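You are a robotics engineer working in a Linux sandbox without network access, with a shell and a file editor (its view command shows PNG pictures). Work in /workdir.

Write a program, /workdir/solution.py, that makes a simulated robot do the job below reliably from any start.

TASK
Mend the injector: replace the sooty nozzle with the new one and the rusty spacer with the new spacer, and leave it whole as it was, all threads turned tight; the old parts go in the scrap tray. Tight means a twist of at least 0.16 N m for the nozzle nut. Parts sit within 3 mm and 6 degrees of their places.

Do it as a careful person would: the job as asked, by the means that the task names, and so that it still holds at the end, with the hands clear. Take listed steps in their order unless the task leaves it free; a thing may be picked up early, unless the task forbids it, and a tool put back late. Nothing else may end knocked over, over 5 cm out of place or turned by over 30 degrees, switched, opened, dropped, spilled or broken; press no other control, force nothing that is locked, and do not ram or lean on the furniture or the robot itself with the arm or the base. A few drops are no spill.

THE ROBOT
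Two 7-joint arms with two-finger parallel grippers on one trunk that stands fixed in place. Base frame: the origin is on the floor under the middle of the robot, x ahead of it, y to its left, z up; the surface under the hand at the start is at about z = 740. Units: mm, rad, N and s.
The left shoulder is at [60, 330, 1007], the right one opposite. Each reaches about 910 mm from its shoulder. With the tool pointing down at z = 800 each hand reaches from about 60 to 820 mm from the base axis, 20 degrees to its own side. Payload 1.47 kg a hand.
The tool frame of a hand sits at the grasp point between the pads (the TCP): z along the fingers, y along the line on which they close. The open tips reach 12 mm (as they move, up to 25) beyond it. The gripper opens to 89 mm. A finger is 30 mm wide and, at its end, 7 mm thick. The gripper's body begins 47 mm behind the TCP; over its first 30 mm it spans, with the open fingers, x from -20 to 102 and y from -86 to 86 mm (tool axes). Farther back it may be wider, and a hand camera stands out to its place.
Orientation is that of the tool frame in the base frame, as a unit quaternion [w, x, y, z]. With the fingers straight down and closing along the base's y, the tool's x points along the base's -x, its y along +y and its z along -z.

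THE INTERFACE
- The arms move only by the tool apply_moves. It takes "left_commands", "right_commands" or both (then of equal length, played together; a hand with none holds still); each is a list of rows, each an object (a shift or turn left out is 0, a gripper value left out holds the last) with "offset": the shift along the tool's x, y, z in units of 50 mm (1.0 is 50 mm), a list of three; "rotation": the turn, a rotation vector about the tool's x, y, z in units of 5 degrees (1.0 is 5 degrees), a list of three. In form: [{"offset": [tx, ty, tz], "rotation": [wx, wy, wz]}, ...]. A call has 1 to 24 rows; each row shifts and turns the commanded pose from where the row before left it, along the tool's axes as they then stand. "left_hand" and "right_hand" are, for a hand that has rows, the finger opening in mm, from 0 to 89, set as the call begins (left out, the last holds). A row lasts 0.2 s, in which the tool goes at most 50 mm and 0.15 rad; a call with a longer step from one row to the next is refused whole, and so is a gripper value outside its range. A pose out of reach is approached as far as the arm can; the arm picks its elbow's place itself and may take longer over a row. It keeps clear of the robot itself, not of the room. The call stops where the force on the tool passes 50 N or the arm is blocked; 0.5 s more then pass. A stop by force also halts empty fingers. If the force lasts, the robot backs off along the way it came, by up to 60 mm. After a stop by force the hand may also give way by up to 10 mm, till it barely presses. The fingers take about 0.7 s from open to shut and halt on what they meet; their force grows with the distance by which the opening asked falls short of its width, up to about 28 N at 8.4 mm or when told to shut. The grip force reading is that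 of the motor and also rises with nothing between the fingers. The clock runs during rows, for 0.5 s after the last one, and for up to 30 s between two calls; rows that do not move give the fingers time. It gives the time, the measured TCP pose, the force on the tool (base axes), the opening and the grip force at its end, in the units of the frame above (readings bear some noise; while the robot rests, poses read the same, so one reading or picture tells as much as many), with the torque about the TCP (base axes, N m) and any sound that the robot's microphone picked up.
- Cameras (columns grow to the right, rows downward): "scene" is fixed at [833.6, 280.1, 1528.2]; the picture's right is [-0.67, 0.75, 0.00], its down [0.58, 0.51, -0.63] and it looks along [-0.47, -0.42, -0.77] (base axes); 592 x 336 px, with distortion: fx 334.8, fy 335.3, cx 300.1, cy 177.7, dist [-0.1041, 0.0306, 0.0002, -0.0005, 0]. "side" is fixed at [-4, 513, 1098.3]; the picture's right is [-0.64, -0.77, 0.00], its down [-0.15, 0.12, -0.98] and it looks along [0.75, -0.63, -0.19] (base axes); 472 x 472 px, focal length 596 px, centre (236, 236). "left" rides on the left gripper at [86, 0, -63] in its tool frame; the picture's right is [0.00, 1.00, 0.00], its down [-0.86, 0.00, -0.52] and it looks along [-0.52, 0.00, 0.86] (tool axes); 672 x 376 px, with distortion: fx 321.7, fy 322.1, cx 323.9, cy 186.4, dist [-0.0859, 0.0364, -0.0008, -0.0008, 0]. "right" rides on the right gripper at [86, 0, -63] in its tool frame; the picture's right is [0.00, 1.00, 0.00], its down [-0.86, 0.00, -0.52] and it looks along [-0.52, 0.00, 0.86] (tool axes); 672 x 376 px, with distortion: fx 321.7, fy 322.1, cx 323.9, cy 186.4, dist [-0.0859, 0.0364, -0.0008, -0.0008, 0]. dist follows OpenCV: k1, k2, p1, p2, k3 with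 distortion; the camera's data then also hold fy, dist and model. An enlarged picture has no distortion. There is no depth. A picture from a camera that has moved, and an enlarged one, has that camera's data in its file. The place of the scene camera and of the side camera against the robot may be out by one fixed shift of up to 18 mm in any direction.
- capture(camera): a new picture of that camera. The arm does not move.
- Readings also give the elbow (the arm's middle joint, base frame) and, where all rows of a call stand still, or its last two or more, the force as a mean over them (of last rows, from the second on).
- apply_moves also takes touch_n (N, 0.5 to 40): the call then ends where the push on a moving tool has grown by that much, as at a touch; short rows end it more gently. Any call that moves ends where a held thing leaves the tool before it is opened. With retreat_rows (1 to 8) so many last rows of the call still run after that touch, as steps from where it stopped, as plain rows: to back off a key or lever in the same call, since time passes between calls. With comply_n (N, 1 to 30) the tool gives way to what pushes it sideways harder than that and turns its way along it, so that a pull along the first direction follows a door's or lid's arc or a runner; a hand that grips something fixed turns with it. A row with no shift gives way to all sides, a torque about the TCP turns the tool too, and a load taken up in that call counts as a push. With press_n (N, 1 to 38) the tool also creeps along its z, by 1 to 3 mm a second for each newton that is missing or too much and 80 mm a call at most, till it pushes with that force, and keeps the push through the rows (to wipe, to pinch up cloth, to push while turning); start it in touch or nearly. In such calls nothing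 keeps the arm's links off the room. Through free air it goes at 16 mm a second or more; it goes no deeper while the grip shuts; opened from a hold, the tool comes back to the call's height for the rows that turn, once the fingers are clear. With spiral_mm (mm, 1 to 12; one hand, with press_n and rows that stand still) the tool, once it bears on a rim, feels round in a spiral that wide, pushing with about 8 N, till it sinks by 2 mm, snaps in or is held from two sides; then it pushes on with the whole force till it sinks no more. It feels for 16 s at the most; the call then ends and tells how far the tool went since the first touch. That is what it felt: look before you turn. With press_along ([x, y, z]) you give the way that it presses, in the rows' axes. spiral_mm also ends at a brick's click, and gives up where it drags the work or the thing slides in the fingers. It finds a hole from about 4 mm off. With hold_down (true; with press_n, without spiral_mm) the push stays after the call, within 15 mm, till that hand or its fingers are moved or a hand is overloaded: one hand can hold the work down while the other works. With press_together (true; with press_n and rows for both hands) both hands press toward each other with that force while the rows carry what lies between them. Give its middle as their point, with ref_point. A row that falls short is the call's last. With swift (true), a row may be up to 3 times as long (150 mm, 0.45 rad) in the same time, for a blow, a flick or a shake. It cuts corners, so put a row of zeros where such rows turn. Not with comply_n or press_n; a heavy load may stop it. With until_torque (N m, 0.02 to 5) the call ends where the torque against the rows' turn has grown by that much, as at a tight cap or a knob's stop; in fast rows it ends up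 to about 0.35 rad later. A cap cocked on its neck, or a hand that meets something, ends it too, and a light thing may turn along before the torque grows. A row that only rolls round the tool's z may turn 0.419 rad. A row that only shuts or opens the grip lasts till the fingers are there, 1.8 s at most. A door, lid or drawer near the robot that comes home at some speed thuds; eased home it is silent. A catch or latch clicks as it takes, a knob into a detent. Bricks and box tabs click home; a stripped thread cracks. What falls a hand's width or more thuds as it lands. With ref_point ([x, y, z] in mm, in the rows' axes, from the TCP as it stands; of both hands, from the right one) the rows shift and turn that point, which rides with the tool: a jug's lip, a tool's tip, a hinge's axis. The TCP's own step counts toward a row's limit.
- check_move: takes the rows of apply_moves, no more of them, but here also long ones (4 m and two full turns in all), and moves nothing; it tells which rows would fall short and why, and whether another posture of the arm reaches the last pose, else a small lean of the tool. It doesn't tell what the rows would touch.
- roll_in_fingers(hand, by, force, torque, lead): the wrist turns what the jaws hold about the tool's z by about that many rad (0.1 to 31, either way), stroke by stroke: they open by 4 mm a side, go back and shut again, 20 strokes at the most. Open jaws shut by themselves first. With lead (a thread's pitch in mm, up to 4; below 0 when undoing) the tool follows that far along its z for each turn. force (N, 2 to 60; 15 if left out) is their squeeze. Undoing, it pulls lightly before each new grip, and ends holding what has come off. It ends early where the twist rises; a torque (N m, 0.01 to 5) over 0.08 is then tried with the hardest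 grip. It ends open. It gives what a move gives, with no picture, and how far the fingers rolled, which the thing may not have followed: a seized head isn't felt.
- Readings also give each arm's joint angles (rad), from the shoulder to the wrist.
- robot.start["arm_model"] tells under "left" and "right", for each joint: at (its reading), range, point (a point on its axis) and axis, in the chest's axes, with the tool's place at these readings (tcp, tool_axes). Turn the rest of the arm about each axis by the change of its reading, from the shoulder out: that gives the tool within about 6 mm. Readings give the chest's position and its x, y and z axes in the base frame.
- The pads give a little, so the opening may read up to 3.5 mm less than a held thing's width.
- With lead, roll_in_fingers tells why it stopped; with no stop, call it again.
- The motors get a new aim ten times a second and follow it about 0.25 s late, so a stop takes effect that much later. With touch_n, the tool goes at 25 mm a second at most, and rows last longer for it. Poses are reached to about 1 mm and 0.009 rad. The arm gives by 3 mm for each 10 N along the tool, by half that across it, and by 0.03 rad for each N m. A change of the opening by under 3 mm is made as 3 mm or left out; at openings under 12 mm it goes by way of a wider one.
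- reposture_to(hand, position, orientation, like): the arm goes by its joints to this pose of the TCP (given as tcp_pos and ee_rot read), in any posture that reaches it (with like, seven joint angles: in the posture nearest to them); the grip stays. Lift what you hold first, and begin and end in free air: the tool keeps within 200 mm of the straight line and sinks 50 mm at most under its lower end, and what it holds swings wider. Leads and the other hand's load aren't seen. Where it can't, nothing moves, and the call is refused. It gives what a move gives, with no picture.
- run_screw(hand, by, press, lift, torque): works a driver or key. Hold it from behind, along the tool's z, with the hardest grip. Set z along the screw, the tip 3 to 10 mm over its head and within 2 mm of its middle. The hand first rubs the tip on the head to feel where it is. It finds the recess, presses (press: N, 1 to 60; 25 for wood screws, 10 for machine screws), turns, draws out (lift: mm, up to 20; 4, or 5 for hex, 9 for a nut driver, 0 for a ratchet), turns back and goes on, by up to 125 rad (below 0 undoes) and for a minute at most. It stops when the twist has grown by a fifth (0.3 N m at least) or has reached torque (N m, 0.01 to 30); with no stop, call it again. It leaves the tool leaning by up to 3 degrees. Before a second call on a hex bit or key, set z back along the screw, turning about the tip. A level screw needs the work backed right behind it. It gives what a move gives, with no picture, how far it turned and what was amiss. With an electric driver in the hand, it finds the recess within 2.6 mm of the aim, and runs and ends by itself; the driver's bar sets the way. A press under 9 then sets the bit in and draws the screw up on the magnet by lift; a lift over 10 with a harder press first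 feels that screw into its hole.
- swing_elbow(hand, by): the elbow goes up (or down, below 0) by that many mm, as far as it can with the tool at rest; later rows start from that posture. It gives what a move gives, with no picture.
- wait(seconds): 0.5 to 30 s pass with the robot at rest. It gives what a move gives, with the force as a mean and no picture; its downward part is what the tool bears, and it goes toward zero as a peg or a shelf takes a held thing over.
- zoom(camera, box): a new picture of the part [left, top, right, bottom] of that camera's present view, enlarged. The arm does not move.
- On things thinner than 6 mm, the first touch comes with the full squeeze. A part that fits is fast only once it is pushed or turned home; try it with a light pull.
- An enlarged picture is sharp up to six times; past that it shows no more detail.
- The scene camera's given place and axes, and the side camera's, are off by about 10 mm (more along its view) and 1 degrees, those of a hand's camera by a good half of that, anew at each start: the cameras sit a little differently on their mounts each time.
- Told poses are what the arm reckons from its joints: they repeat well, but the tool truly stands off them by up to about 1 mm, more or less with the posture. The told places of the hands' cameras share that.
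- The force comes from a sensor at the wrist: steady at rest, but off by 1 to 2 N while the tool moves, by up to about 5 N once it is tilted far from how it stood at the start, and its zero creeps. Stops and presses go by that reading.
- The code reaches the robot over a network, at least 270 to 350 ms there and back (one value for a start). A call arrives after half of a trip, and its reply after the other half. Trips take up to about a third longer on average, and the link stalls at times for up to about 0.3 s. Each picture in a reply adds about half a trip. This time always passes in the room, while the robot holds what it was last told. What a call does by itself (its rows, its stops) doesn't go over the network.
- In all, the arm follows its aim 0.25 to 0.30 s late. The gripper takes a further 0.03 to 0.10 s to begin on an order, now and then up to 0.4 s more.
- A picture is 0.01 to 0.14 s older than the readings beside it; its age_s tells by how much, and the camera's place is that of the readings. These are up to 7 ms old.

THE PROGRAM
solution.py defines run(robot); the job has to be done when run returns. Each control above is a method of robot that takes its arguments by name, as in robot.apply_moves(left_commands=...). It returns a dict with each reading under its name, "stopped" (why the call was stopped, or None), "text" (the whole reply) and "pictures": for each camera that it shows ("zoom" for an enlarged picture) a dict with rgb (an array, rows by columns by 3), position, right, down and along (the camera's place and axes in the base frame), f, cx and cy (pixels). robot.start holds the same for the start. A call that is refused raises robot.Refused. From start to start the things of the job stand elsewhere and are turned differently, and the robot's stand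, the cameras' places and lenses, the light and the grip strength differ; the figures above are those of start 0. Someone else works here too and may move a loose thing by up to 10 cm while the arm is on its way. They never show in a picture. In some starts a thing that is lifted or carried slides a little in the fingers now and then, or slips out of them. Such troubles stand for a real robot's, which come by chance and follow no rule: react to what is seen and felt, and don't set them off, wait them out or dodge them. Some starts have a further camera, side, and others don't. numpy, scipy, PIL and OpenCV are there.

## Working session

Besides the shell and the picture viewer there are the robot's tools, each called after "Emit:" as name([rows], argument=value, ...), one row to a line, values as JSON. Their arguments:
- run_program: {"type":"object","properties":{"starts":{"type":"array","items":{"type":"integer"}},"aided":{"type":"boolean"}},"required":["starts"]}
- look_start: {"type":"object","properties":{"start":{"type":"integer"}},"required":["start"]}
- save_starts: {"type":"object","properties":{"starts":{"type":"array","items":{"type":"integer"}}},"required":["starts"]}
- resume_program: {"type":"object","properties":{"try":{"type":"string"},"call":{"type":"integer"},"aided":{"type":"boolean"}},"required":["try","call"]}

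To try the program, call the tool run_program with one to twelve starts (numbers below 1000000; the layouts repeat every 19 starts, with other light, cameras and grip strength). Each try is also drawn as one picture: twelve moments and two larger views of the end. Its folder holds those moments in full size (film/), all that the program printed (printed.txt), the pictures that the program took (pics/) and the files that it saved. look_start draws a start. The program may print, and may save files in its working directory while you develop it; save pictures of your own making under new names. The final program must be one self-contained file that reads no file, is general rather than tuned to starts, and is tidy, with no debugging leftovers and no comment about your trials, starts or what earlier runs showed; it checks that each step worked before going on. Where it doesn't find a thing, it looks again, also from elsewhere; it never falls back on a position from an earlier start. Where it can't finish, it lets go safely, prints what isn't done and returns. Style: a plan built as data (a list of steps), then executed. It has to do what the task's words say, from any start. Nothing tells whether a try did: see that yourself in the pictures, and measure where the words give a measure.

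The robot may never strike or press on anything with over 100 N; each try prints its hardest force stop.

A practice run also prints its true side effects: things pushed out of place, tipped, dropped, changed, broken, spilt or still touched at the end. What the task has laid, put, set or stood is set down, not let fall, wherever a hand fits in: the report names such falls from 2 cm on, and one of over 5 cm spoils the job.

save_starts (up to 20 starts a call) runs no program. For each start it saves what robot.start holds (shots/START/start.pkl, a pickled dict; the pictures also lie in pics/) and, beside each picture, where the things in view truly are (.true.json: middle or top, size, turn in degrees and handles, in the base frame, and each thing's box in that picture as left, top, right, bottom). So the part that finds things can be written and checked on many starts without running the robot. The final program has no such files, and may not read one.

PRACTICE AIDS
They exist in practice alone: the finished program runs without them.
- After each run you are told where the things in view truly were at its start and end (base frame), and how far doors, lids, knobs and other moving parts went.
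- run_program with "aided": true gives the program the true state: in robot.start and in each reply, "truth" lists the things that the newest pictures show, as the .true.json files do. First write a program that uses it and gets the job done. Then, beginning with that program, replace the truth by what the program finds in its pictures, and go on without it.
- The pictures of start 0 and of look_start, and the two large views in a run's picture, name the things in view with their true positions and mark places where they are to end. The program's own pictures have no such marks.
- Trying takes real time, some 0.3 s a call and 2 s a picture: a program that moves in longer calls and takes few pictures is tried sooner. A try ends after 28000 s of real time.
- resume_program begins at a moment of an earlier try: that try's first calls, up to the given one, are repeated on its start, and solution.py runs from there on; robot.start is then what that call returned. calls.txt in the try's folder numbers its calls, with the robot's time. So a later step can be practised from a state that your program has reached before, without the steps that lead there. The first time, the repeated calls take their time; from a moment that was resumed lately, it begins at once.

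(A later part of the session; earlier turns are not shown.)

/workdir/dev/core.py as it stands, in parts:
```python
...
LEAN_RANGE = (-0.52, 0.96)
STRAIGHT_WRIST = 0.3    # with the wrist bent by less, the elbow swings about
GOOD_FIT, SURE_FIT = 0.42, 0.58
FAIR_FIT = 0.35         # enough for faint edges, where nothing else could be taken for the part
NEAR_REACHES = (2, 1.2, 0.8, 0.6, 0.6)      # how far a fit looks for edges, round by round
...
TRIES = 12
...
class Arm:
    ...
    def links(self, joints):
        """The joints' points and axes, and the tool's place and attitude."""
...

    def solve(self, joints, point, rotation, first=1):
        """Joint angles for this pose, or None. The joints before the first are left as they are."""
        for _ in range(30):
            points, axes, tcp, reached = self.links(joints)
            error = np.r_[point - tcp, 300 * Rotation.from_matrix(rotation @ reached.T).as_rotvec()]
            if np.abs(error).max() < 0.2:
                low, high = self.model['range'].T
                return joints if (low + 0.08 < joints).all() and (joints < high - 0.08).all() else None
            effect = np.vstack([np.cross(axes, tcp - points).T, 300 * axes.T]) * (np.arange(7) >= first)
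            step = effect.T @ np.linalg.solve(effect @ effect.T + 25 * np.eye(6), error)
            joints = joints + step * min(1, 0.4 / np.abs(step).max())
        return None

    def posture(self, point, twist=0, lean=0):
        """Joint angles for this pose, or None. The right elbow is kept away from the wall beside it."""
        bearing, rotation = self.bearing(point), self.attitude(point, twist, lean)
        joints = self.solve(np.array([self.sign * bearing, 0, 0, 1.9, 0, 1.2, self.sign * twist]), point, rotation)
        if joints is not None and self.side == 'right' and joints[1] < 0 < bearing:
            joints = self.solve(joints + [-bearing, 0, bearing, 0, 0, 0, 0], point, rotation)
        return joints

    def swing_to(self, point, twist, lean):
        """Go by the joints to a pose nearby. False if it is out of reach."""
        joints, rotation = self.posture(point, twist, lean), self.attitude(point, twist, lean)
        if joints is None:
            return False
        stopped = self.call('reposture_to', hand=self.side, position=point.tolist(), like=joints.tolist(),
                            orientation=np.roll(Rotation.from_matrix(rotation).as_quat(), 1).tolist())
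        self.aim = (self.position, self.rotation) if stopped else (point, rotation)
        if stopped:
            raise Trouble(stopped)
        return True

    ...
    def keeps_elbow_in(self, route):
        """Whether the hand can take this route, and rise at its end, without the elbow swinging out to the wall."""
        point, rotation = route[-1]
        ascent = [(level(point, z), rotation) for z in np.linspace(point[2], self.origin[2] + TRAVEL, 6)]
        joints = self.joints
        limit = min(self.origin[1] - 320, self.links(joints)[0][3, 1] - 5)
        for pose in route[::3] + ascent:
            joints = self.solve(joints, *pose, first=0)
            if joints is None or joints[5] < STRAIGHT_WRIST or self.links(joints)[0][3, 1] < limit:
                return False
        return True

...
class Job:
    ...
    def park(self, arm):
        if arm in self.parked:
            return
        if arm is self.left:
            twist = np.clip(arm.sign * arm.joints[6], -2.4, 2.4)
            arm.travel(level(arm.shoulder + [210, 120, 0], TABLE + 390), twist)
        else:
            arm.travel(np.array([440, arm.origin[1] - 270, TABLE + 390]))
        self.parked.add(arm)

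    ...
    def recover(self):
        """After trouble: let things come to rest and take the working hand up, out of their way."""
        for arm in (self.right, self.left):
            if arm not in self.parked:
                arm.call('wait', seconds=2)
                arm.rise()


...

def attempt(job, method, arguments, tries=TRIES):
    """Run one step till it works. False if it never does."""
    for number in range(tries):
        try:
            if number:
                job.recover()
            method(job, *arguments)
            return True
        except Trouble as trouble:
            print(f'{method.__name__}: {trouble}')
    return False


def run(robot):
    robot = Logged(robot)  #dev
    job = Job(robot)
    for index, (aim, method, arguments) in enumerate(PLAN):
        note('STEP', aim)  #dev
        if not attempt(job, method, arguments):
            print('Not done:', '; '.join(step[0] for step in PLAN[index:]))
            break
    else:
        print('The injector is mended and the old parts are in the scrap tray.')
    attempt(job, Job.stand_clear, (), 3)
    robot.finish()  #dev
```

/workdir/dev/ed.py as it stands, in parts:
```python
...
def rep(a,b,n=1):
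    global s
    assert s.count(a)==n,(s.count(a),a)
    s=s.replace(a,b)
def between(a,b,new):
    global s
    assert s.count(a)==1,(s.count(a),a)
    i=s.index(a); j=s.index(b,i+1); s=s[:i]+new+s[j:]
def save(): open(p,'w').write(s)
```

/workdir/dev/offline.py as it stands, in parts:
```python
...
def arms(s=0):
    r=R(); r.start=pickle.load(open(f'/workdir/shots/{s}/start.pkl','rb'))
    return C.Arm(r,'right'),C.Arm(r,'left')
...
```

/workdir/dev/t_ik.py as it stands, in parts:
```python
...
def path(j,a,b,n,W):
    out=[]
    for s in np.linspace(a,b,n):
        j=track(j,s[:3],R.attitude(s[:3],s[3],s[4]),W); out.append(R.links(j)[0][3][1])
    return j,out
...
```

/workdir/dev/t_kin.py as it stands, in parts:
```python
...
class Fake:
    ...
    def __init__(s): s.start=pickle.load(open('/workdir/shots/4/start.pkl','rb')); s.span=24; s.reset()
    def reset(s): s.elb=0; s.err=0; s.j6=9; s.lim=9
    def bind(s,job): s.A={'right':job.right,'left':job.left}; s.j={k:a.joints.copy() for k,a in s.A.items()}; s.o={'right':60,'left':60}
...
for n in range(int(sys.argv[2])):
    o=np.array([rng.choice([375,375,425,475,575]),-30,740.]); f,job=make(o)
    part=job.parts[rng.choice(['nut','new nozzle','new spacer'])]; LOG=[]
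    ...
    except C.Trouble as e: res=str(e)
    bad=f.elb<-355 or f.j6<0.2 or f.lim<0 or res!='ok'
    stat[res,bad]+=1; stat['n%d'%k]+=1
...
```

```bash
cd /workdir/dev && cat > t_park.py <<'E'
from offline import *
r,l=arms(1)
print('start elbow',l.links(l.joints)[0][3],r.links(r.joints)[0][3], l.shoulder)
for p in [(314,304,1146),(298,396,1135),(300,360,1130),(270,450,1130),(380,430,1130),(400,440,1130),(400,460,1130),(380,470,1130),(420,460,1130),(360,500,1130),(375,-30,1002),(575,-30,1002),(300,200,1002),(250,250,1002),(300,200,780),(420,270,1002)]:
    j=l.posture(np.array(p,float))
    print(p,None if j is None else (j,l.links(j)[0][3]))
print('right')
for p in [(440,-300,1130),(440,-400,1130),(405,-250,1002),(260,-250,1002),(250,-100,1002),(220,-300,1002),(345,-30,1140)]:
    j=r.posture(np.array(p,float))
    print(p,None if j is None else (j,r.links(j)[0][3]))
E
python t_park.py; cd ..; tail -c 1500 runs/020_start1/printed.txt; ls runs/020_start1; python - <<'E'
import pickle,glob,json
for s in range(19):
    try:
        st=pickle.load(open(f'/workdir/shots/{s}/start.pkl','rb'))
    except Exception as e: print(s,e); continue
    t=json.load(open(glob.glob(f'/workdir/shots/{s}/pics/*scene.true.json')[0]))
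    t=t if isinstance(t,list) else t.get('things',t)
    inj=[x for x in t if 'nut' in x['name']]
    print(s,inj[0].get('centre') if inj else None,st['left_elbow'],st['right_elbow'],st['left_tcp_pos'])
E
```

```text
start elbow [  36.85  408.55 1293.27] [  27.68 -369.16 1300.29] [  60.1  330.3 1007. ]
(314, 304, 1146) (array([ 0.1 , -0.7 ,  0.  ,  2.12,  0.  ,  1.72,  0.  ]), array([ -87.02,  345.56, 1265.34]))
(298, 396, 1135) (array([-0.27, -0.74,  0.  ,  2.17,  0.  ,  1.7 ,  0.  ]), array([ -92.39,  288.2 , 1259.17]))
(300, 360, 1130) (array([-0.12, -0.76,  0.  ,  2.2 ,  0.  ,  1.7 ,  0.  ]), array([-102.45,  310.19, 1255.57]))
(270, 450, 1130) (array([-0.52, -0.76,  0.  ,  2.2 ,  0.  ,  1.7 ,  0.  ]), array([ -82.26,  249.14, 1255.52]))
(380, 430, 1130) (array([-0.3 , -0.46,  0.  ,  2.01,  0.  ,  1.59,  0.  ]), array([ -18.12,  305.94, 1293.19]))
(400, 440, 1130) (array([-0.31, -0.38,  0.  ,  1.95,  0.  ,  1.57,  0.  ]), array([   1.98,  311.57, 1298.35]))
(400, 460, 1130) (array([-0.36, -0.36,  0.  ,  1.93,  0.  ,  1.57,  0.  ]), array([   8.98,  310.82, 1299.61]))
(380, 470, 1130) (array([-0.41, -0.41,  0.  ,  1.97,  0.  ,  1.58,  0.  ]), array([  -2.92,  302.8 , 1296.63]))
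(420, 460, 1130) (array([-0.35, -0.3 ,  0.  ,  1.88,  0.  ,  1.56,  0.  ]), array([  25.68,  317.92, 1302.43]))
(360, 500, 1130) (array([-0.51, -0.42,  0.  ,  1.99,  0.  ,  1.58,  0.  ]), array([  -3.44,  294.37, 1295.59]))
(375, -30, 1002) (array([0.85, 0.01, 0.  , 1.93, 0.  , 1.2 , 0.  ]), array([  96.4 ,  288.8 , 1299.53]))
(575, -30, 1002) (array([ 0.61,  0.57,  0.  ,  1.16, -0.  ,  1.41,  0.  ]), array([ 225.56,  214.55, 1225.72]))
(300, 200, 1002) (array([ 0.5 , -0.72,  0.  ,  2.55,  0.  ,  1.31,  0.  ]), array([ -75.07,  403.73, 1261.86]))
(250, 250, 1002) (array([ 0.4 , -1.  ,  0.  ,  2.68,  0.  ,  1.46,  0.  ]), array([-141.35,  415.5 , 1208.93]))
(300, 200, 780) (array([ 0.5 , -0.24,  0.  ,  2.94,  0.  ,  0.44,  0.  ]), array([  44.1 ,  339.01, 1304.12]))
(420, 270, 1002) (array([ 0.17, -0.38,  0.  ,  2.31,  0.  ,  1.21,  0.  ]), array([   2.35,  340.  , 1298.86]))
right
(440, -300, 1130) (array([ 0.  , -0.31,  0.06,  1.89,  0.02,  1.56, -0.02]), array([  21.61, -326.43, 1302.19]))
(440, -400, 1130) (array([-0.18, -0.29, -0.  ,  1.87, -0.  ,  1.56, -0.  ]), array([  27.69, -323.72, 1302.87]))
(405, -250, 1002) (array([ 0.  , -0.42,  0.2 ,  2.34,  0.09,  1.22, -0.08]), array([ -13.34, -319.51, 1295.32]))
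(260, -250, 1002) (array([ 0.  , -1.  ,  0.26,  2.66,  0.22,  1.47, -0.26]), array([-159.45, -316.44, 1207.62]))
(250, -100, 1002) (array([ 0.  , -0.83,  0.66,  2.46,  0.47,  1.41, -0.48]), array([-128.11, -297.62, 1235.42]))
(220, -300, 1002) (array([ 0.  , -1.21,  0.1 ,  2.74,  0.1 ,  1.6 , -0.14]), array([-195.11, -324.28, 1160.19]))
(345, -30, 1140) (array([ 0.  , -0.26,  0.68,  1.74,  0.16,  1.6 , -0.15]), array([  25.16, -296.8 , 1300.81]))
a calibrated; the right camera calibrated; the tray and the new parts found; the nut taken off; the sooty nozzle scrapped; the rusty spacer scrapped; the new spacer fitted; the new nozzle fitted; the nut put on; the nut tightened; the sooty nozzle still in the tray; the rusty spacer still in the tray
!!! [37 98s]          l repos {} [271.2, 442.0, 1136.2] F [0.0, -0.3, 0.2] o 88.8 elb 294.9 ['the left upper arm leant on something, up to 28 N', 'stopped (left hand): the arm was blocked (upper arm on something outside); the commanded pose is now the measured one']
stand_clear: stopped (left hand): the arm was blocked (upper arm on something outside); the commanded pose is now the measured one
!!! [39 103s]          l repos {} [270.6, 443.7, 1137.4] F [-0.3, 0.1, -0.1] o 88.8 elb 292.8 ['the left upper arm leant on something, up to 24 N', 'stopped (left hand): the arm was blocked (upper arm on something outside); the commanded pose is now the measured one']
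stand_clear: stopped (left hand): the arm was blocked (upper arm on something outside); the commanded pose is now the measured one
!!! [41 108s]          l repos {} [270.9, 444.9, 1136.6] F [-0.1, -0.1, 0.2] o 88.8 elb 295.0 ['the left upper arm leant on something, up to 25 N', 'stopped (left hand): the arm was blocked (upper arm on something outside); the commanded pose is now the measured one']
stand_clear: stopped (left hand): the arm was blocked (upper arm on something outside); the commanded pose is now the measured one
calls.txt
dev.txt
film
film.png
meta.pkl
pics
printed.txt
solution.py
0 [475.0, -30.0, 849.0] [45.0, 370.2, 1302.0] [-32.0, -361.0, 1288.0] [370.8, 125.8, 1169.3]
1 [575.0, -30.0, 849.0] [37.0, 408.0, 1293.1] [27.9, -369.1, 1299.9] [357.8, 158.5, 1163.2]
2 [425.0, -30.0, 849.0] [35.1, 397.0, 1296.0] [5.1, -375.0, 1296.0] [365.7, 140.0, 1123.4]
3 [375.0, -30.0, 849.0] [18.1, 411.9, 1290.1] [-9.8, -370.9, 1292.9] [357.6, 159.9, 1097.8]
4 [375.0, -30.0, 849.0] [51.1, 408.1, 1293.9] [6.9, -373.9, 1296.9] [366.4, 137.7, 1140.3]
5 [375.0, -30.0, 849.0] [32.0, 385.8, 1298.0] [-1.2, -374.0, 1294.9] [367.1, 136.3, 1132.6]
6 [475.0, -130.0, 849.0] [51.2, 342.1, 1303.9] [44.0, -442.0, 1281.9] [383.6, 77.0, 1095.4]
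7 [575.0, -30.0, 849.0] [48.0, 349.1, 1303.7] [-54.1, -368.0, 1279.1] [381.2, 89.1, 1115.1]
8 [575.0, -30.0, 849.0] [40.9, 409.9, 1293.0] [-15.1, -371.9, 1292.1] [364.6, 141.7, 1113.5]
9 [375.0, -30.0, 849.0] [70.7, 312.0, 1304.0] [-13.0, -362.0, 1293.9] [387.3, 59.5, 1182.1]
10 [375.0, -30.0, 849.0] [37.8, 362.1, 1301.8] [-25.0, -369.9, 1290.0] [424.0, 183.8, 1082.6]
11 [375.0, -30.0, 849.0] [44.0, 405.9, 1294.0] [9.0, -373.0, 1297.0] [367.9, 133.9, 1099.4]
12 [375.0, -30.0, 849.0] [24.0, 368.0, 1300.0] [-18.0, -370.0, 1290.9] [371.6, 123.3, 1088.2]
13 [375.0, -30.0, 849.0] [43.9, 409.1, 1293.0] [-0.0, -373.9, 1294.9] [416.0, 203.3, 1079.3]
14 [375.0, -30.0, 849.0] [51.1, 334.1, 1304.9] [-8.8, -145.2, 1230.0] [384.5, 77.4, 1127.1]
15 [375.0, -130.0, 849.0] [55.0, 331.0, 1305.0] [71.0, -270.1, 1297.9] [386.2, 64.8, 1098.0]
16 [425.0, -80.0, 849.0] [50.2, 356.9, 1302.8] [-19.1, -428.2, 1277.1] [379.8, 92.6, 1112.6]
17 [375.0, -30.0, 849.0] [45.0, 403.1, 1295.2] [33.1, -378.1, 1299.0] [367.9, 134.3, 1116.8]
18 [475.0, -30.0, 849.0] [65.0, 431.0, 1286.9] [1.0, -375.2, 1295.1] [359.5, 155.9, 1169.0]
```

View /workdir/runs/020_start1/film.png

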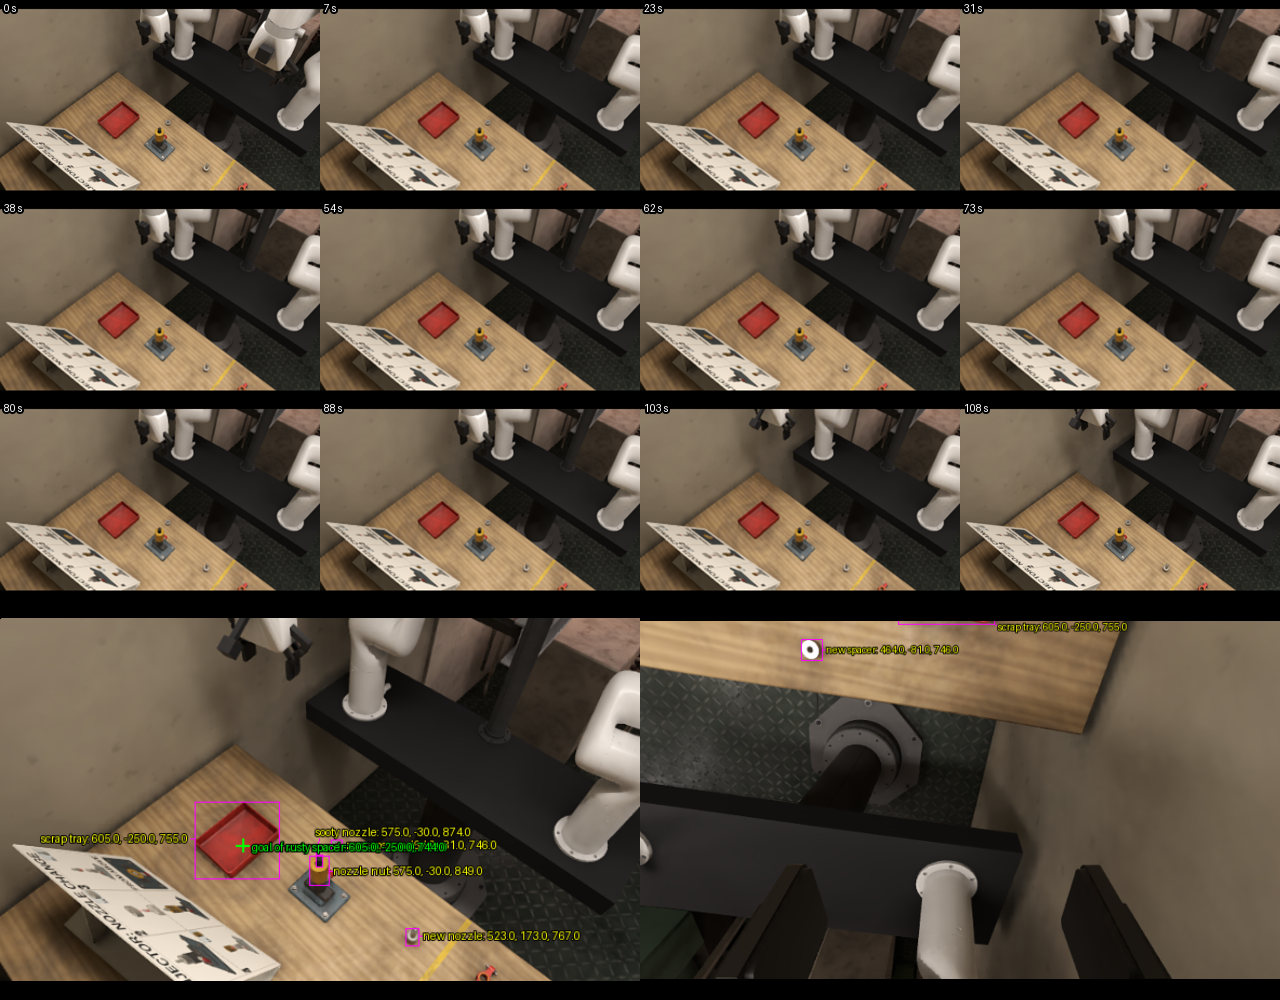

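```bash
cd /workdir && python - <<'E'
import cv2,glob,numpy as np
ims=[]
for s in (0,4,6,15,1,16):
    f=sorted(glob.glob(f'shots/{s}/pics/*scene.png'))[0]
    im=cv2.imread(f); cv2.putText(im,str(s),(5,20),0,0.7,(0,255,255),2); ims.append(cv2.resize(im,(592,336)))
cv2.imwrite('dev/view/a.png',np.vstack([np.hstack(ims[i:i+2]) for i in (0,2,4)]))
E
```

```text
(no output)
```

View /workdir/dev/view/a.png

```text
The path /workdir/dev/view/a.png does not exist. Please provide a valid path.
```

```bash
cd /workdir && ls -d view dev/view 2>&1; python - <<'E'
import cv2,glob,numpy as np
ims=[]
for s in (0,4,6,15,1,16):
    f=sorted(glob.glob(f'shots/{s}/pics/*scene.png'))[0]
    im=cv2.imread(f); cv2.putText(im,str(s),(5,20),0,0.7,(0,255,255),2); ims.append(cv2.resize(im,(592,336)))
print(cv2.imwrite('view/a.png',np.vstack([np.hstack(ims[i:i+2]) for i in (0,2,4)])))
E
```

```text
ls: cannot access 'dev/view': No such file or directory
view
True
```

View /workdir/view/a.png

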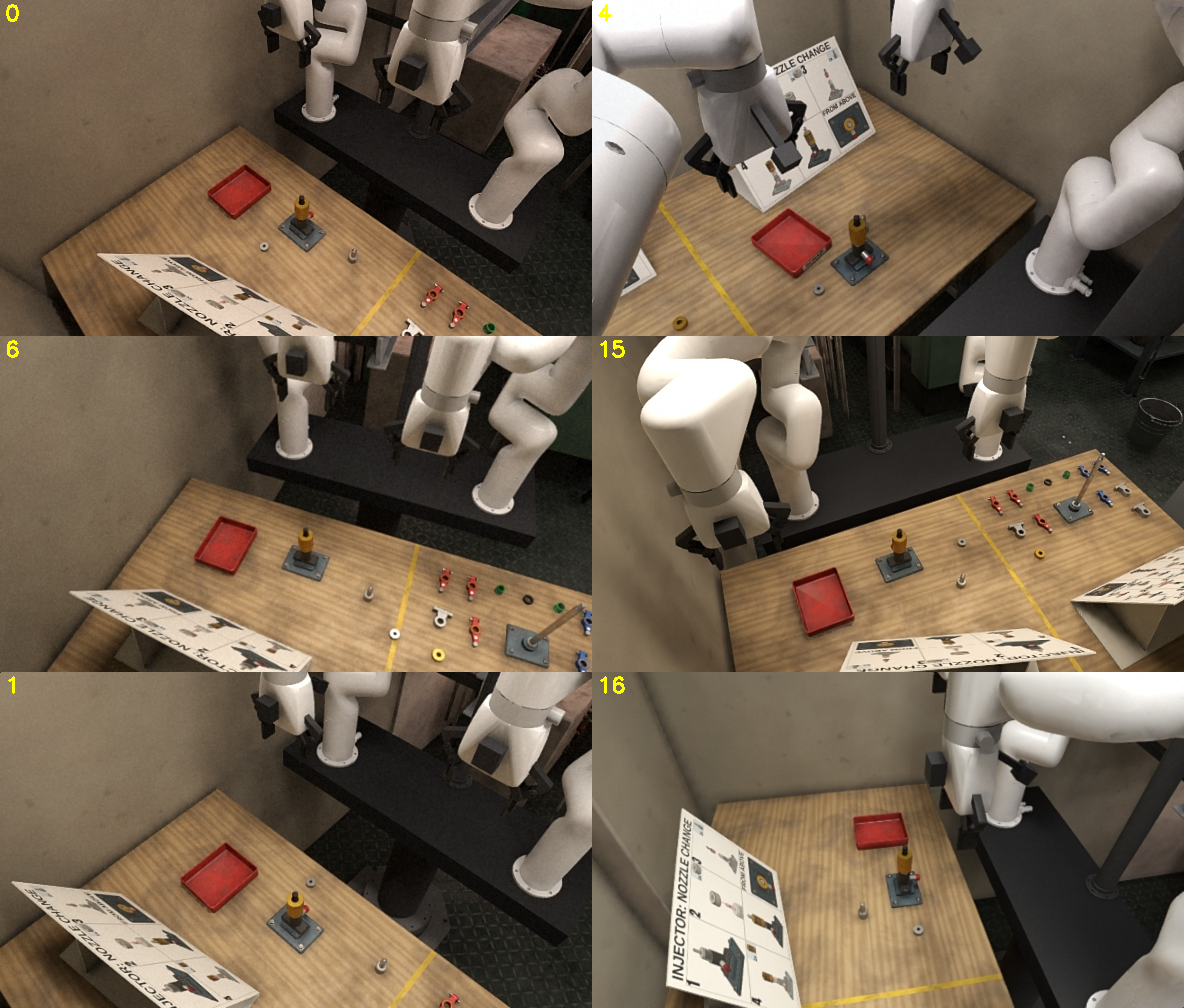

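```bash
cd /workdir && python - <<'E'
import pickle,numpy as np,cv2
st=pickle.load(open('shots/15/start.pkl','rb')); p=st['pictures']['scene']
K=np.array([[p['f'],0,p['cx']],[0,p.get('fy',p['f']),p['cy']],[0,0,1]]); A=np.array([p['right'],p['down'],p['along']])
def ray(u,v): 
    x=cv2.undistortPoints(np.array([[[u,v]]],float),K,np.array(p.get('dist',[0]*5),float))[0,0]; return np.r_[x,1]@A
e=np.array(p['position'])
def foot(u,v,z): r=ray(u,v); return e+r*(z-e[2])/r[2]
f=foot(1075-592,508-336,755); print(f)
for z in (900,950,1000,1050): print(z,foot(1102-592,454-336,z))
E
```

```text
[367.88292522 442.99306202 755.        ]
900 [311.25369666 525.04681984 900.        ]
950 [349.79239098 462.33781408 950.        ]
1000 [ 388.33108531  399.62880832 1000.        ]
1050 [ 426.86977963  336.91980256 1050.        ]
```

```bash
cd /workdir && grep -h "blocked" runs/*/dev.txt | sed 's/.*\(stopped[^]]*\).*/\1/' | sort | uniq -c; for d in runs/01[6-9]_* runs/020_start[456]; do echo $d; grep "roll_" $d/dev.txt | sed -E "s/\{'by'[^}]*\}//; s/ +/ /g; s/F \[[^]]*\] //; s/fingers rolled: //; s/stopped: //" | cut -c1-150; done
```

```text
     44 stopped (left hand): the arm was blocked (upper arm on something outside); the commanded pose is now the measured one'
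      1 stopped (left hand): the arm was blocked; the commanded pose is now the measured one'
      1 stopped in row 15 (right hand): the arm was blocked (forearm on something outside); the commanded pose is now the measured one'
      5 stopped in row 24 (right hand): the arm was blocked (forearm on something outside); the commanded pose is now the measured one'
      1 stopped in row 24 (right hand): the arm was blocked; the commanded pose is now the measured one'
runs/016_start0
[106 255s] l roll_ [475.5, -29.7, 869.1] o 52.4 elb 204.9 ['-15.9', 'strokes: 7']
[107 318s] l roll_ [475.0, -29.3, 873.2] o 51.6 elb 220.3 ['-12.217', 'strokes: 5']
[108 336s] l roll_ [475.4, -29.0, 877.8] o 33.5 elb 222.1 ['-3.142', 'strokes: 2', 'it has come off its thread and is still held']
[283 769s] l roll_ [475.0, -29.6, 867.8] o 51.6 elb 289.0 ['19.024', 'strokes: 7']
[284 807s] l roll_ [475.9, -29.6, 867.1] o 51.6 elb 274.0 ['5.393', 'strokes: 4', 'the twist at the wrist rose to the torque asked for']
runs/016_start10
[115 267s] l roll_ [374.2, -30.0, 867.2] o 52.4 elb 258.0 ['-15.376', 'strokes: 7']
[116 331s] l roll_ [374.2, -30.2, 871.3] o 51.6 elb 263.0 ['-12.392', 'strokes: 5']
[117 349s] l roll_ [374.9, -30.6, 876.5] o 34.0 elb 264.0 ['-3.142', 'strokes: 2', 'it has come off its thread and is still held']
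[296 798s] l roll_ [373.9, -30.0, 864.7] o 51.6 elb 275.0 ['18.5', 'strokes: 7']
[297 845s] l roll_ [374.6, -30.4, 863.8] o 51.6 elb 266.1 ['6.336', 'strokes: 5', 'the twist at the wrist rose to the torque asked for']
runs/016_start11
[135 288s] l roll_ [375.2, -30.5, 868.4] o 52.4 elb 260.0 ['-15.202', 'strokes: 7']
[136 352s] l roll_ [374.6, -30.5, 872.9] o 51.5 elb 263.9 ['-12.566', 'strokes: 5']
[137 386s] l roll_ [374.6, -30.4, 878.0] o 33.6 elb 266.0 ['-6.283', 'strokes: 3', 'it has come off its thread and is still held']
[315 825s] l roll_ [374.4, -29.9, 868.1] o 52.0 elb 273.9 ['18.5', 'strokes: 7']
[316 872s] l roll_ [374.5, -30.0, 866.8] o 52.4 elb 266.0 ['6.336', 'strokes: 5', 'the twist at the wrist rose to the torque asked for']
runs/016_start12
[114 273s] l roll_ [375.2, -29.8, 868.4] o 52.5 elb 258.1 ['-15.376', 'strokes: 7']
[115 338s] l roll_ [375.3, -29.8, 872.6] o 51.6 elb 262.9 ['-12.392', 'strokes: 5']
[116 356s] l roll_ [375.4, -29.6, 877.7] o 33.9 elb 264.9 ['-3.142', 'strokes: 2', 'it has come off its thread and is still held']
[292 795s] l roll_ [375.0, -30.0, 865.1] o 53.6 elb 275.0 ['18.5', 'strokes: 7']
[293 843s] l roll_ [375.0, -30.4, 864.6] o 53.6 elb 265.9 ['6.528', 'strokes: 5', 'the twist at the wrist rose to the torque asked for']
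runs/016_start7
[121 280s] l roll_ [575.0, -29.9, 869.4] o 53.0 elb 173.0 ['-15.551', 'strokes: 7']
[122 344s] l roll_ [575.3, -29.3, 872.7] o 52.0 elb 177.0 ['-12.566', 'strokes: 5']
[123 362s] l roll_ [575.3, -29.5, 876.8] o 34.3 elb 178.1 ['-3.142', 'strokes: 2', 'it has come off its thread and is still held']
[297 804s] l roll_ [575.1, -29.9, 865.2] o 51.7 elb 265.1 ['18.675', 'strokes: 7']
[298 842s] l roll_ [575.0, -29.5, 863.9] o 51.7 elb 252.9 ['5.568', 'strokes: 4', 'the twist at the wrist rose to the torque asked for']
runs/016_start8
[118 279s] l roll_ [575.2, -30.8, 868.3] o 52.8 elb 173.9 ['-15.551', 'strokes: 7']
[119 340s] l roll_ [574.0, -30.1, 876.6] o 33.6 elb 178.9 ['-12.566', 'strokes: 5', 'it has come off its thread and is still held']
[296 774s] l roll_ [574.8, -30.6, 865.1] o 51.6 elb 266.8 ['18.675', 'strokes: 7']
[297 812s] l roll_ [574.4, -30.4, 864.5] o 51.6 elb 253.0 ['5.585', 'strokes: 4', 'the twist at the wrist rose to the torque asked for']
runs/017_start13
runs/017_start14
[113 259s] l roll_ [375.3, -29.5, 869.7] o 52.5 elb 262.0 ['-15.376', 'strokes: 7']
[114 324s] l roll_ [375.5, -29.1, 873.6] o 51.5 elb 265.1 ['-12.392', 'strokes: 5']
[115 342s] l roll_ [375.6, -29.4, 878.3] o 33.7 elb 266.1 ['-3.142', 'strokes: 2', 'it has come off its thread and is still held']
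[291 774s] l roll_ [375.5, -29.8, 865.6] o 52.5 elb 276.0 ['18.5', 'strokes: 7']
[292 820s] l roll_ [375.3, -29.5, 864.2] o 52.5 elb 267.0 ['6.353', 'strokes: 5', 'the twist at the wrist rose to the torque asked for']
runs/017_start15
[113 252s] l roll_ [375.3, -129.6, 868.3] o 52.4 elb 153.8 ['-12.758', 'strokes: 6']
[114 315s] l roll_ [375.2, -129.6, 870.9] o 51.7 elb 153.1 ['-12.566', 'strokes: 5']
[115 348s] l roll_ [375.9, -129.2, 876.0] o 33.7 elb 156.1 ['-6.283', 'strokes: 3', 'it has come off its thread and is still held']
[297 795s] l roll_ [375.2, -129.8, 867.1] o 53.6 elb 248.1 ['19.024', 'strokes: 7']
[298 834s] l roll_ [375.2, -129.9, 866.8] o 53.6 elb 237.1 ['5.376', 'strokes: 4', 'the twist at the wrist rose to the torque asked for']
runs/017_start16
[121 268s] l roll_ [424.6, -80.5, 867.5] o 52.4 elb 166.1 ['-12.758', 'strokes: 6']
[122 333s] l roll_ [424.8, -81.1, 870.8] o 51.7 elb 168.1 ['-12.566', 'strokes: 5']
[123 352s] l roll_ [423.5, -80.2, 875.7] o 33.6 elb 169.0 ['-3.142', 'strokes: 2', 'it has come off its thread and is still held']
[347 907s] l roll_ [423.5, -80.2, 867.1] o 51.9 elb 270.8 ['19.024', 'strokes: 7']
[348 946s] l roll_ [423.6, -81.0, 865.8] o 52.4 elb 256.3 ['5.376', 'strokes: 4', 'the twist at the wrist rose to the torque asked for']
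runs/017_start17
[112 264s] l roll_ [375.0, -29.6, 868.2] o 52.5 elb 259.0 ['-15.376', 'strokes: 7']
[113 328s] l roll_ [375.6, -30.3, 871.9] o 51.7 elb 262.0 ['-12.392', 'strokes: 5']
[114 390s] l roll_ [375.2, -29.4, 878.3] o 34.9 elb 266.0 ['-12.566', 'strokes: 6', 'it has come off its thread and is still held']
[293 845s] l roll_ [374.6, -29.8, 865.5] o 52.5 elb 274.8 ['18.5', 'strokes: 7']
[294 892s] l roll_ [374.4, -29.2, 864.4] o 53.1 elb 268.1 ['6.336', 'strokes: 5', 'the twist at the wrist rose to the torque asked for']
runs/017_start18
[114 264s] l roll_ [475.1, -30.0, 869.6] o 52.4 elb 206.1 ['-15.9', 'strokes: 7']
[115 324s] l roll_ [474.5, -30.2, 876.1] o 33.6 elb 222.1 ['-12.217', 'strokes: 5', 'it has come off its thread and is still held']
[333 837s] l roll_ [475.1, -30.4, 865.2] o 51.6 elb 289.2 ['19.024', 'strokes: 7']
[334 875s] l roll_ [474.7, -29.9, 864.6] o 51.6 elb 271.0 ['5.393', 'strokes: 4', 'the twist at the wrist rose to the torque asked for']
runs/018_start1
[109 260s] l roll_ [575.1, -30.0, 867.9] o 52.8 elb 174.1 ['-15.551', 'strokes: 7']
[110 322s] l roll_ [574.7, -30.2, 875.3] o 34.1 elb 179.1 ['-12.566', 'strokes: 5', 'it has come off its thread and is still held']
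runs/018_start13
[119 272s] l roll_ [375.1, -29.8, 868.5] o 52.4 elb 258.9 ['-15.376', 'strokes: 7']
[120 336s] l roll_ [375.4, -29.9, 872.6] o 51.7 elb 262.9 ['-12.392', 'strokes: 5']
[121 381s] l roll_ [375.7, -29.0, 878.7] o 34.4 elb 265.9 ['-7.33', 'strokes: 5', 'it has come off its thread and is still held']
[396 874s] l roll_ [375.4, -30.1, 900.9] o 34.8 elb 269.1 ['-2.618', 'strokes: 2', 'it has come off its thread and is still held']
runs/018_start2
[114 269s] l roll_ [425.4, -30.5, 869.6] o 51.5 elb 240.9 ['-15.376', 'strokes: 7']
[115 334s] l roll_ [425.2, -29.3, 873.6] o 51.5 elb 245.0 ['-12.566', 'strokes: 5']
[116 367s] l roll_ [425.1, -30.0, 879.4] o 33.6 elb 246.9 ['-6.283', 'strokes: 3', 'it has come off its thread and is still held']
runs/018_start3
[125 276s] l roll_ [375.1, -30.1, 868.1] o 52.5 elb 259.0 ['-15.376', 'strokes: 7']
[126 339s] l roll_ [375.0, -29.3, 871.5] o 51.5 elb 264.0 ['-12.392', 'strokes: 5']
[127 357s] l roll_ [374.9, -29.1, 876.4] o 33.7 elb 265.8 ['-3.142', 'strokes: 2', 'it has come off its thread and is still held']
runs/018_start4
[114 266s] l roll_ [374.9, -30.2, 868.2] o 52.4 elb 259.1 ['-15.376', 'strokes: 7']
[115 331s] l roll_ [374.7, -30.2, 870.9] o 51.6 elb 264.1 ['-12.392', 'strokes: 5']
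[116 379s] l roll_ [374.4, -29.9, 877.6] o 34.0 elb 267.0 ['-9.425', 'strokes: 4', 'it has come off its thread and is still held']
[504 1228s] l roll_ [374.2, -30.0, 866.5] o 52.4 elb 275.1 ['18.5', 'strokes: 7']
[505 1276s] l roll_ [374.2, -30.0, 865.3] o 51.6 elb 267.0 ['6.336', 'strokes: 5', 'the twist at the wrist rose to the torque asked for']
runs/018_start5
[116 266s] l roll_ [375.1, -30.2, 867.9] o 52.4 elb 258.0 ['-15.376', 'strokes: 7']
[117 329s] l roll_ [375.1, -30.3, 871.2] o 51.5 elb 263.0 ['-12.392', 'strokes: 5']
[118 348s] l roll_ [374.4, -28.8, 876.9] o 33.6 elb 265.0 ['-3.142', 'strokes: 2', 'it has come off its thread and is still held']
[468 1168s] l roll_ [375.1, -30.0, 868.5] o 51.5 elb 275.1 ['18.5', 'strokes: 7']
[469 1215s] l roll_ [374.8, -29.8, 867.3] o 51.5 elb 267.1 ['6.336', 'strokes: 5', 'the twist at the wrist rose to the torque asked for']
runs/019_start1
[109 253s] l roll_ [574.5, -29.8, 869.1] o 52.3 elb 175.0 ['-15.533', 'strokes: 6']
[110 315s] l roll_ [575.1, -30.8, 876.4] o 34.8 elb 178.0 ['-12.566', 'strokes: 5', 'it has come off its thread and is still held']
[668 1456s] l roll_ [574.5, -30.1, 865.8] o 51.6 elb 268.0 ['18.675', 'strokes: 7']
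[669 1494s] l roll_ [575.3, -29.8, 865.0] o 51.6 elb 253.9 ['5.568', 'strokes: 4', 'the twist at the wrist rose to the torque asked for']
runs/019_start2
[114 268s] l roll_ [425.2, -30.2, 869.7] o 51.5 elb 240.9 ['-15.376', 'strokes: 7']
[115 333s] l roll_ [425.5, -29.9, 872.7] o 51.5 elb 244.0 ['-12.566', 'strokes: 5']
[116 366s] l roll_ [424.8, -29.0, 879.4] o 33.6 elb 247.0 ['-6.283', 'strokes: 3', 'it has come off its thread and is still held']
[379 990s] l roll_ [425.3, -30.3, 865.2] o 51.5 elb 277.0 ['18.5', 'strokes: 7']
[380 1028s] l roll_ [425.3, -30.1, 862.9] o 51.5 elb 276.1 ['5.899', 'strokes: 4', 'the twist at the wrist rose to the torque asked for']
runs/019_start4
[114 267s] l roll_ [374.5, -30.0, 868.0] o 52.4 elb 258.8 ['-15.376', 'strokes: 7']
[115 331s] l roll_ [374.8, -29.3, 869.9] o 51.6 elb 263.0 ['-12.392', 'strokes: 5']
[116 349s] l roll_ [374.7, -29.5, 874.5] o 33.6 elb 265.0 ['-3.142', 'strokes: 2', 'it has come off its thread and is still held']
runs/019_start5
[116 266s] l roll_ [375.4, -30.1, 868.7] o 52.4 elb 258.9 ['-15.376', 'strokes: 7']
[117 330s] l roll_ [375.4, -29.6, 873.0] o 51.5 elb 263.0 ['-12.392', 'strokes: 5']
[118 375s] l roll_ [375.7, -29.4, 879.1] o 34.7 elb 265.0 ['-7.33', 'strokes: 5', 'it has come off its thread and is still held']
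runs/019_start6
[117 268s] l roll_ [474.7, -130.1, 867.9] o 52.4 elb 153.1 ['-15.551', 'strokes: 7']
[118 332s] l roll_ [475.1, -130.2, 870.6] o 51.7 elb 158.0 ['-12.566', 'strokes: 5']
[119 403s] l roll_ [474.5, -130.0, 877.0] o 34.8 elb 204.1 ['-5.253', 'strokes: 7', 'it has come off its thread and is still held']
runs/019_start9
[115 274s] l roll_ [375.1, -29.6, 868.5] o 52.4 elb 259.0 ['-15.376', 'strokes: 7']
[116 338s] l roll_ [375.8, -29.6, 872.1] o 51.7 elb 262.9 ['-12.392', 'strokes: 5']
[117 382s] l roll_ [375.3, -29.7, 878.3] o 34.7 elb 265.1 ['-7.33', 'strokes: 5', 'it has come off its thread and is still held']
runs/020_start4
[118 273s] l roll_ [374.8, -30.4, 867.4] o 52.4 elb 258.1 ['-15.376', 'strokes: 7']
[119 337s] l roll_ [375.2, -29.6, 870.8] o 51.6 elb 262.9 ['-12.392', 'strokes: 5']
[120 355s] l roll_ [375.1, -29.7, 875.6] o 33.6 elb 264.9 ['-3.142', 'strokes: 2', 'it has come off its thread and is still held']
[476 1164s] l roll_ [374.2, -30.1, 865.0] o 53.2 elb 275.1 ['18.5', 'strokes: 7']
[477 1212s] l roll_ [374.2, -29.9, 864.4] o 52.4 elb 267.1 ['6.318', 'strokes: 5', 'the twist at the wrist rose to the torque asked for']
runs/020_start5
[118 270s] l roll_ [375.1, -29.7, 868.4] o 52.4 elb 258.8 ['-15.376', 'strokes: 7']
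[119 334s] l roll_ [375.7, -29.7, 872.1] o 51.5 elb 263.1 ['-12.392', 'strokes: 5']
[120 396s] l roll_ [373.6, -28.2, 875.2] o 51.5 elb 235.8 ['-9.442', 'strokes: 6']
[121 466s] l roll_ [375.1, -29.9, 879.4] o 51.2 elb 261.1 ['-12.235', 'strokes: 6']
[122 539s] l roll_ [375.6, -29.4, 882.6] o 52.4 elb 272.0 ['-5.376', 'strokes: 7']
[136 574s] l roll_ [375.1, -29.6, 874.6] o 33.9 elb 264.0 ['-2.618', 'strokes: 2', 'it has come off its thread and is still held']
[575 1526s] l roll_ [374.7, -30.0, 865.1] o 52.4 elb 278.0 ['18.5', 'strokes: 7']
[576 1564s] l roll_ [375.3, -29.9, 864.5] o 52.4 elb 286.1 ['6.161', 'strokes: 4', 'the twist at the wrist rose to the torque asked for']
runs/020_start6
[117 254s] l roll_ [474.8, -130.0, 867.7] o 51.7 elb 151.0 ['-12.409', 'strokes: 6']
[118 318s] l roll_ [474.9, -130.5, 870.8] o 51.7 elb 157.1 ['-12.566', 'strokes: 5']
[119 337s] l roll_ [474.9, -129.8, 876.1] o 33.6 elb 159.9 ['-3.142', 'strokes: 2', 'it has come off its thread and is still held']
[429 1067s] l roll_ [474.6, -130.0, 866.1] o 52.4 elb 232.1 ['18.675', 'strokes: 7']
[430 1105s] l roll_ [474.2, -130.3, 865.4] o 52.4 elb 220.2 ['5.568', 'strokes: 4', 'the twist at the wrist rose to the torque asked for']
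```

```bash
cd /workdir && sed -n 118,156p runs/020_start5/dev.txt | cut -c1-220
```

```text
[106 173s]          l repos {} [295.6, 330.1, 1097.8] F [-0.3, 0.4, -0.1] o 59.9 elb 330.1 []
[107 175s]          l repos {} [322.6, 210.0, 1065.5] F [-0.1, 0.0, 0.0] o 59.9 elb 384.9 []
[108 177s]          l repos {} [348.7, 89.8, 1033.7] F [0.1, 0.1, 0.0] o 59.9 elb 363.1 []
[109 178s]          l repos {} [375.1, -28.9, 1001.3] F [-0.3, 0.1, 0.0] o 59.9 elb 289.0 []
[110 180s]          l apply {} [375.0, -28.7, 950.2] F [0.0, 0.3, -0.1] o 59.9 elb 282.1 []
[111 180s]     fit on injector: nut 0.69 [375.25 -28.93 848.61] [0. 0. 1.] TRUE [375.0, -30.0, 849.0] 0
[111 180s]       colour brass 0.79 steel 0.00 soot 0.17 rust 0.00 tray 0.00 [-0.84  0.11  0.52] p85 -0.22
[112 183s]          l apply {} [375.5, -28.7, 970.4] F [-0.2, 0.3, -0.2] o 59.9 elb 284.9 []
[113 184s]          l apply {} [375.6, -28.5, 1002.4] F [0.0, 0.1, -0.2] o 59.9 elb 289.0 []
[114 185s]          l repos {} [375.6, -28.6, 1002.2] F [0.2, 0.1, 0.0] o 59.9 elb 289.0 []
[115 186s]          l apply {'left_hand': np.float64(48.8)} [375.6, -28.6, 1002.3] F [0.1, 0.2, -0.1] o 48.7 elb 289.0 []
[116 192s]          l apply {'touch_n': 4} [375.4, -29.2, 884.7] F [0.0, 0.0, 0.0] o 48.7 elb 262.9 []
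[117 194s]          l apply {'touch_n': 4} [375.1, -28.8, 864.4] F [0.1, 0.1, 0.0] o 48.7 elb 256.1 []
[118 270s]          l roll_ {'by': -31, 'lead': -1.5, 'force': 40} [375.1, -29.7, 868.4] F [-0.4, 0.2, -0.2] o 52.4 elb 258.8 ['fingers rolled: -15.376', 'strokes: 7']
[119 334s]          l roll_ {'by': -31, 'lead': -1.5, 'force': 40} [375.7, -29.7, 872.1] F [0.2, 0.3, -0.3] o 51.5 elb 263.1 ['fingers rolled: -12.392', 'strokes: 5']
[120 396s]          l roll_ {'by': -31, 'lead': -1.5, 'force': 40} [373.6, -28.2, 875.2] F [-0.2, 0.1, 0.0] o 51.5 elb 235.8 ['fingers rolled: -9.442', 'strokes: 6']
[121 466s]          l roll_ {'by': -31, 'lead': -1.5, 'force': 40} [375.1, -29.9, 879.4] F [0.0, 0.2, -0.2] o 51.2 elb 261.1 ['fingers rolled: -12.235', 'strokes: 6']
[122 539s]          l roll_ {'by': -31, 'lead': -1.5, 'force': 40} [375.6, -29.4, 882.6] F [-0.3, 0.0, 0.0] o 52.4 elb 272.0 ['fingers rolled: -5.376', 'strokes: 7']
[123 542s]          l wait {'seconds': 2} [375.6, -29.4, 882.7] F [-0.2, 0.0, -0.1] o 52.4 elb 272.0 []
[124 544s]          l apply {} [375.4, -29.1, 902.9] F [-0.4, 0.0, -0.3] o 52.4 elb 277.1 []
[125 546s]          l apply {} [375.6, -29.1, 1001.6] F [-0.2, 0.1, -0.3] o 52.4 elb 291.1 []
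[126 547s]          l apply {'left_hand': 60} [375.5, -29.3, 1001.8] F [-0.3, 0.2, -0.1] o 60.5 elb 291.1 []
[127 550s]          l repos {} [375.5, -29.0, 1001.7] F [-0.3, 0.0, -0.2] o 60.5 elb 289.9 []
[128 552s]          l apply {} [375.1, -28.7, 949.7] F [-0.2, -0.1, -0.1] o 60.5 elb 283.9 []
[129 552s]     fit on injector: nut 0.69 [375.4  -28.8  853.98] [0. 0. 1.] TRUE [375.0, -30.0, 855.0] 0
[129 552s]       colour brass 0.80 steel 0.00 soot 0.17 rust 0.00 tray 0.00 [-0.91  0.11  0.56] p85 -0.36
[130 554s]          l apply {} [375.5, -28.8, 969.7] F [0.0, 0.1, -0.4] o 60.5 elb 287.1 []
[131 555s]          l apply {} [375.0, -28.5, 1001.6] F [-0.1, 0.0, -0.8] o 60.5 elb 290.2 []
[132 557s]          l repos {} [375.3, -29.0, 1002.2] F [-0.1, 0.1, -0.2] o 60.5 elb 290.0 []
[133 558s]          l apply {'left_hand': np.float64(48.8)} [375.3, -29.0, 1002.3] F [0.0, 0.1, -0.2] o 48.4 elb 290.0 []
[134 564s]          l apply {'touch_n': 4} [375.3, -28.7, 883.5] F [-0.3, 0.1, -0.1] o 48.4 elb 272.0 []
[135 565s]          l apply {'touch_n': 4} [375.1, -28.8, 869.1] F [0.0, 0.0, 0.0] o 48.4 elb 268.0 []
[136 574s]          l roll_ {'by': -31, 'lead': -1.5, 'force': 40} [375.1, -29.6, 874.6] F [-0.3, -0.1, -2.0] o 33.9 elb 264.0 ['fingers rolled: -2.618', 'strokes: 2', 'stopped: it has come off its thread and is still he
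[137 576s]          l apply {'touch_n': 10} [375.0, -29.2, 895.6] F [-0.2, 0.2, -2.0] o 33.9 elb 270.1 []
[138 576s]     fit in hand 0.62 [374.96 -28.63 879.63] [-0.  0.  1.] 
[138 576s]    in hand: moved [-0.1  -0.16 -0.23] axis [-0. -0. -1.] score 0.62
[138 576s]    spot [454.95  99.55 740.7 ] 0.0 -0.0
[138 576s]    carry nut [452.99 100.74 780.65] 0.0 -0.0 [221, 221, 210, 174, 138, 102, 66, 59, 59]
[139 581s]          l apply {'touch_n': 10} [375.6, -29.3, 963.0] F [-0.2, 0.0, -1.9] o 33.9 elb 285.0 []
```

```bash
cd /workdir && cat > /tmp/e1.py <<'E'
import sys; sys.path.insert(0,'dev'); from ed import *
rep("arm.shoulder + [210, 120, 0]","arm.shoulder + [340, 110, 0]")
rep("STRAIGHT_WRIST = 0.3    # with the wrist bent by less, the elbow swings about\n",
"STRAIGHT_WRIST = 0.3    # with the wrist bent by less, the elbow swings about\nELBOW_ROOM = np.array([640, 320])       # back from the injector toward the pipes, and right toward the wall\n")
rep('''        """Joint angles for this pose, or None. The right elbow is kept away from the wall beside it."""''',
'''        """Joint angles for this pose, or None. The elbow is kept from the pipes behind and the wall on the right."""''')
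rep('''            joints = self.solve(joints + [-bearing, 0, bearing, 0, 0, 0, 0], point, rotation)
        return joints
''','''            joints = self.solve(joints + [-bearing, 0, bearing, 0, 0, 0, 0], point, rotation)
        return None if joints is None or self.elbow(joints)[0] < self.origin[0] - ELBOW_ROOM[0] else joints
''')
rep('''    def solve(self, joints, point, rotation, first=1):''','''    def elbow(self, joints):
        return self.links(joints)[0][3, :2]

    def solve(self, joints, point, rotation, first=1):''')
rep('''without the elbow swinging out to the wall."""''','''without the elbow swinging out too far."""''')
rep("        limit = min(self.origin[1] - 320, self.links(joints)[0][3, 1] - 5)\n","        limit = np.minimum(self.origin[:2] - ELBOW_ROOM, self.elbow(joints) - 5)\n")
rep("self.links(joints)[0][3, 1] < limit:","(self.elbow(joints) < limit).any():")
between('def attempt(','def run(','''def attempt(job, method, arguments, tries=TRIES):
    """Run one step till it works. False if it never does, or if it leads an arm into the room twice."""
    troubles = []
    while len(troubles) < tries and sum('blocked' in trouble for trouble in troubles) < 2:
        try:
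            if troubles:
                job.recover()
            method(job, *arguments)
            return True
        except Trouble as trouble:
            print(f'{method.__name__}: {trouble}')
            troubles.append(str(trouble))
    return False


''')
save()
E
cat dev/ed.py; python /tmp/e1.py && tail -42 dev/core.py
```

```text
p='/workdir/dev/core.py'; s=open(p).read()
def rep(a,b,n=1):
    global s
    assert s.count(a)==n,(s.count(a),a)
    s=s.replace(a,b)
def between(a,b,new):
    global s
    assert s.count(a)==1,(s.count(a),a)
    i=s.index(a); j=s.index(b,i+1); s=s[:i]+new+s[j:]
def save(): open(p,'w').write(s)
    ('the left camera calibrated', Job.calibrate, ('left',)),
    ('the right camera calibrated', Job.calibrate, ('right',)),
    ('the tray and the new parts found', Job.survey, ('new spacer', 'new nozzle')),
    ('the nut taken off', Job.take_nut_off, ()),
    ('the sooty nozzle scrapped', Job.scrap, ('sooty nozzle',)),
    ('the rusty spacer scrapped', Job.scrap, ('rusty spacer',)),
    ('the new spacer fitted', Job.fit, ('new spacer',)),
    ('the new nozzle fitted', Job.fit, ('new nozzle',)),
    ('the nut put on', Job.fit, ('nut',)),
    ('the nut tightened', Job.tighten_nut, ()),
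    ('the sooty nozzle still in the tray', Job.scrap, ('sooty nozzle',)),
    ('the rusty spacer still in the tray', Job.scrap, ('rusty spacer',)),
]


def attempt(job, method, arguments, tries=TRIES):
    """Run one step till it works. False if it never does, or if it leads an arm into the room twice."""
    troubles = []
    while len(troubles) < tries and sum('blocked' in trouble for trouble in troubles) < 2:
        try:
            if troubles:
                job.recover()
            method(job, *arguments)
            return True
        except Trouble as trouble:
            print(f'{method.__name__}: {trouble}')
            troubles.append(str(trouble))
    return False


def run(robot):
    robot = Logged(robot)  #dev
    job = Job(robot)
    for index, (aim, method, arguments) in enumerate(PLAN):
        note('STEP', aim)  #dev
        if not attempt(job, method, arguments):
            print('Not done:', '; '.join(step[0] for step in PLAN[index:]))
            break
    else:
        print('The injector is mended and the old parts are in the scrap tray.')
    attempt(job, Job.stand_clear, (), 3)
    robot.finish()  #dev
```

```bash
cd /workdir/dev && sed -i 's/if h==.right.: s.elb=min(s.elb,pts\[3\]\[1\])/s.back=min(s.back,pts[3][0]-a.origin[0])\n        if h=="right": s.elb=min(s.elb,pts[3][1])/; s/def reset(s): s.elb=0;/def reset(s): s.back=0; s.elb=0;/; s/bad=f.elb<-355 or/bad=f.back<-650 or f.elb<-355 or/; s/res,.elb %.0f j6/res,"back %.0f"%f.back,'"'"'elb %.0f j6/' t_kin.py && sed -i 's/rng.choice(\[375,375,425,475,575\])/rng.choice([375,475,575,575,575])/' t_kin.py && (timeout 500 python t_kin.py 1 70 > /tmp/k1.txt & timeout 500 python t_kin.py 2 70 > /tmp/k2.txt; wait; cat /tmp/k1.txt /tmp/k2.txt | cut -c1-260)
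```

```text
575.0 new nozzle [ 190. -150.] [ 0.5 -0.9] ok back -564 elb -364 j6 0.60 lim 0.56 g(1.3 0.50 0 0) r s(56 152 -0.8 0.50) g(-1.8 -0.52 0 0) l s(-16 200 -1.6 0.96) 6.8s
Counter({('ok', False): 69, 'n2': 56, 'n1': 12, 'n3': 2, ('ok', np.True_): 1})
Counter({('ok', False): 70, 'n2': 49, 'n1': 20, 'n3': 1})
```

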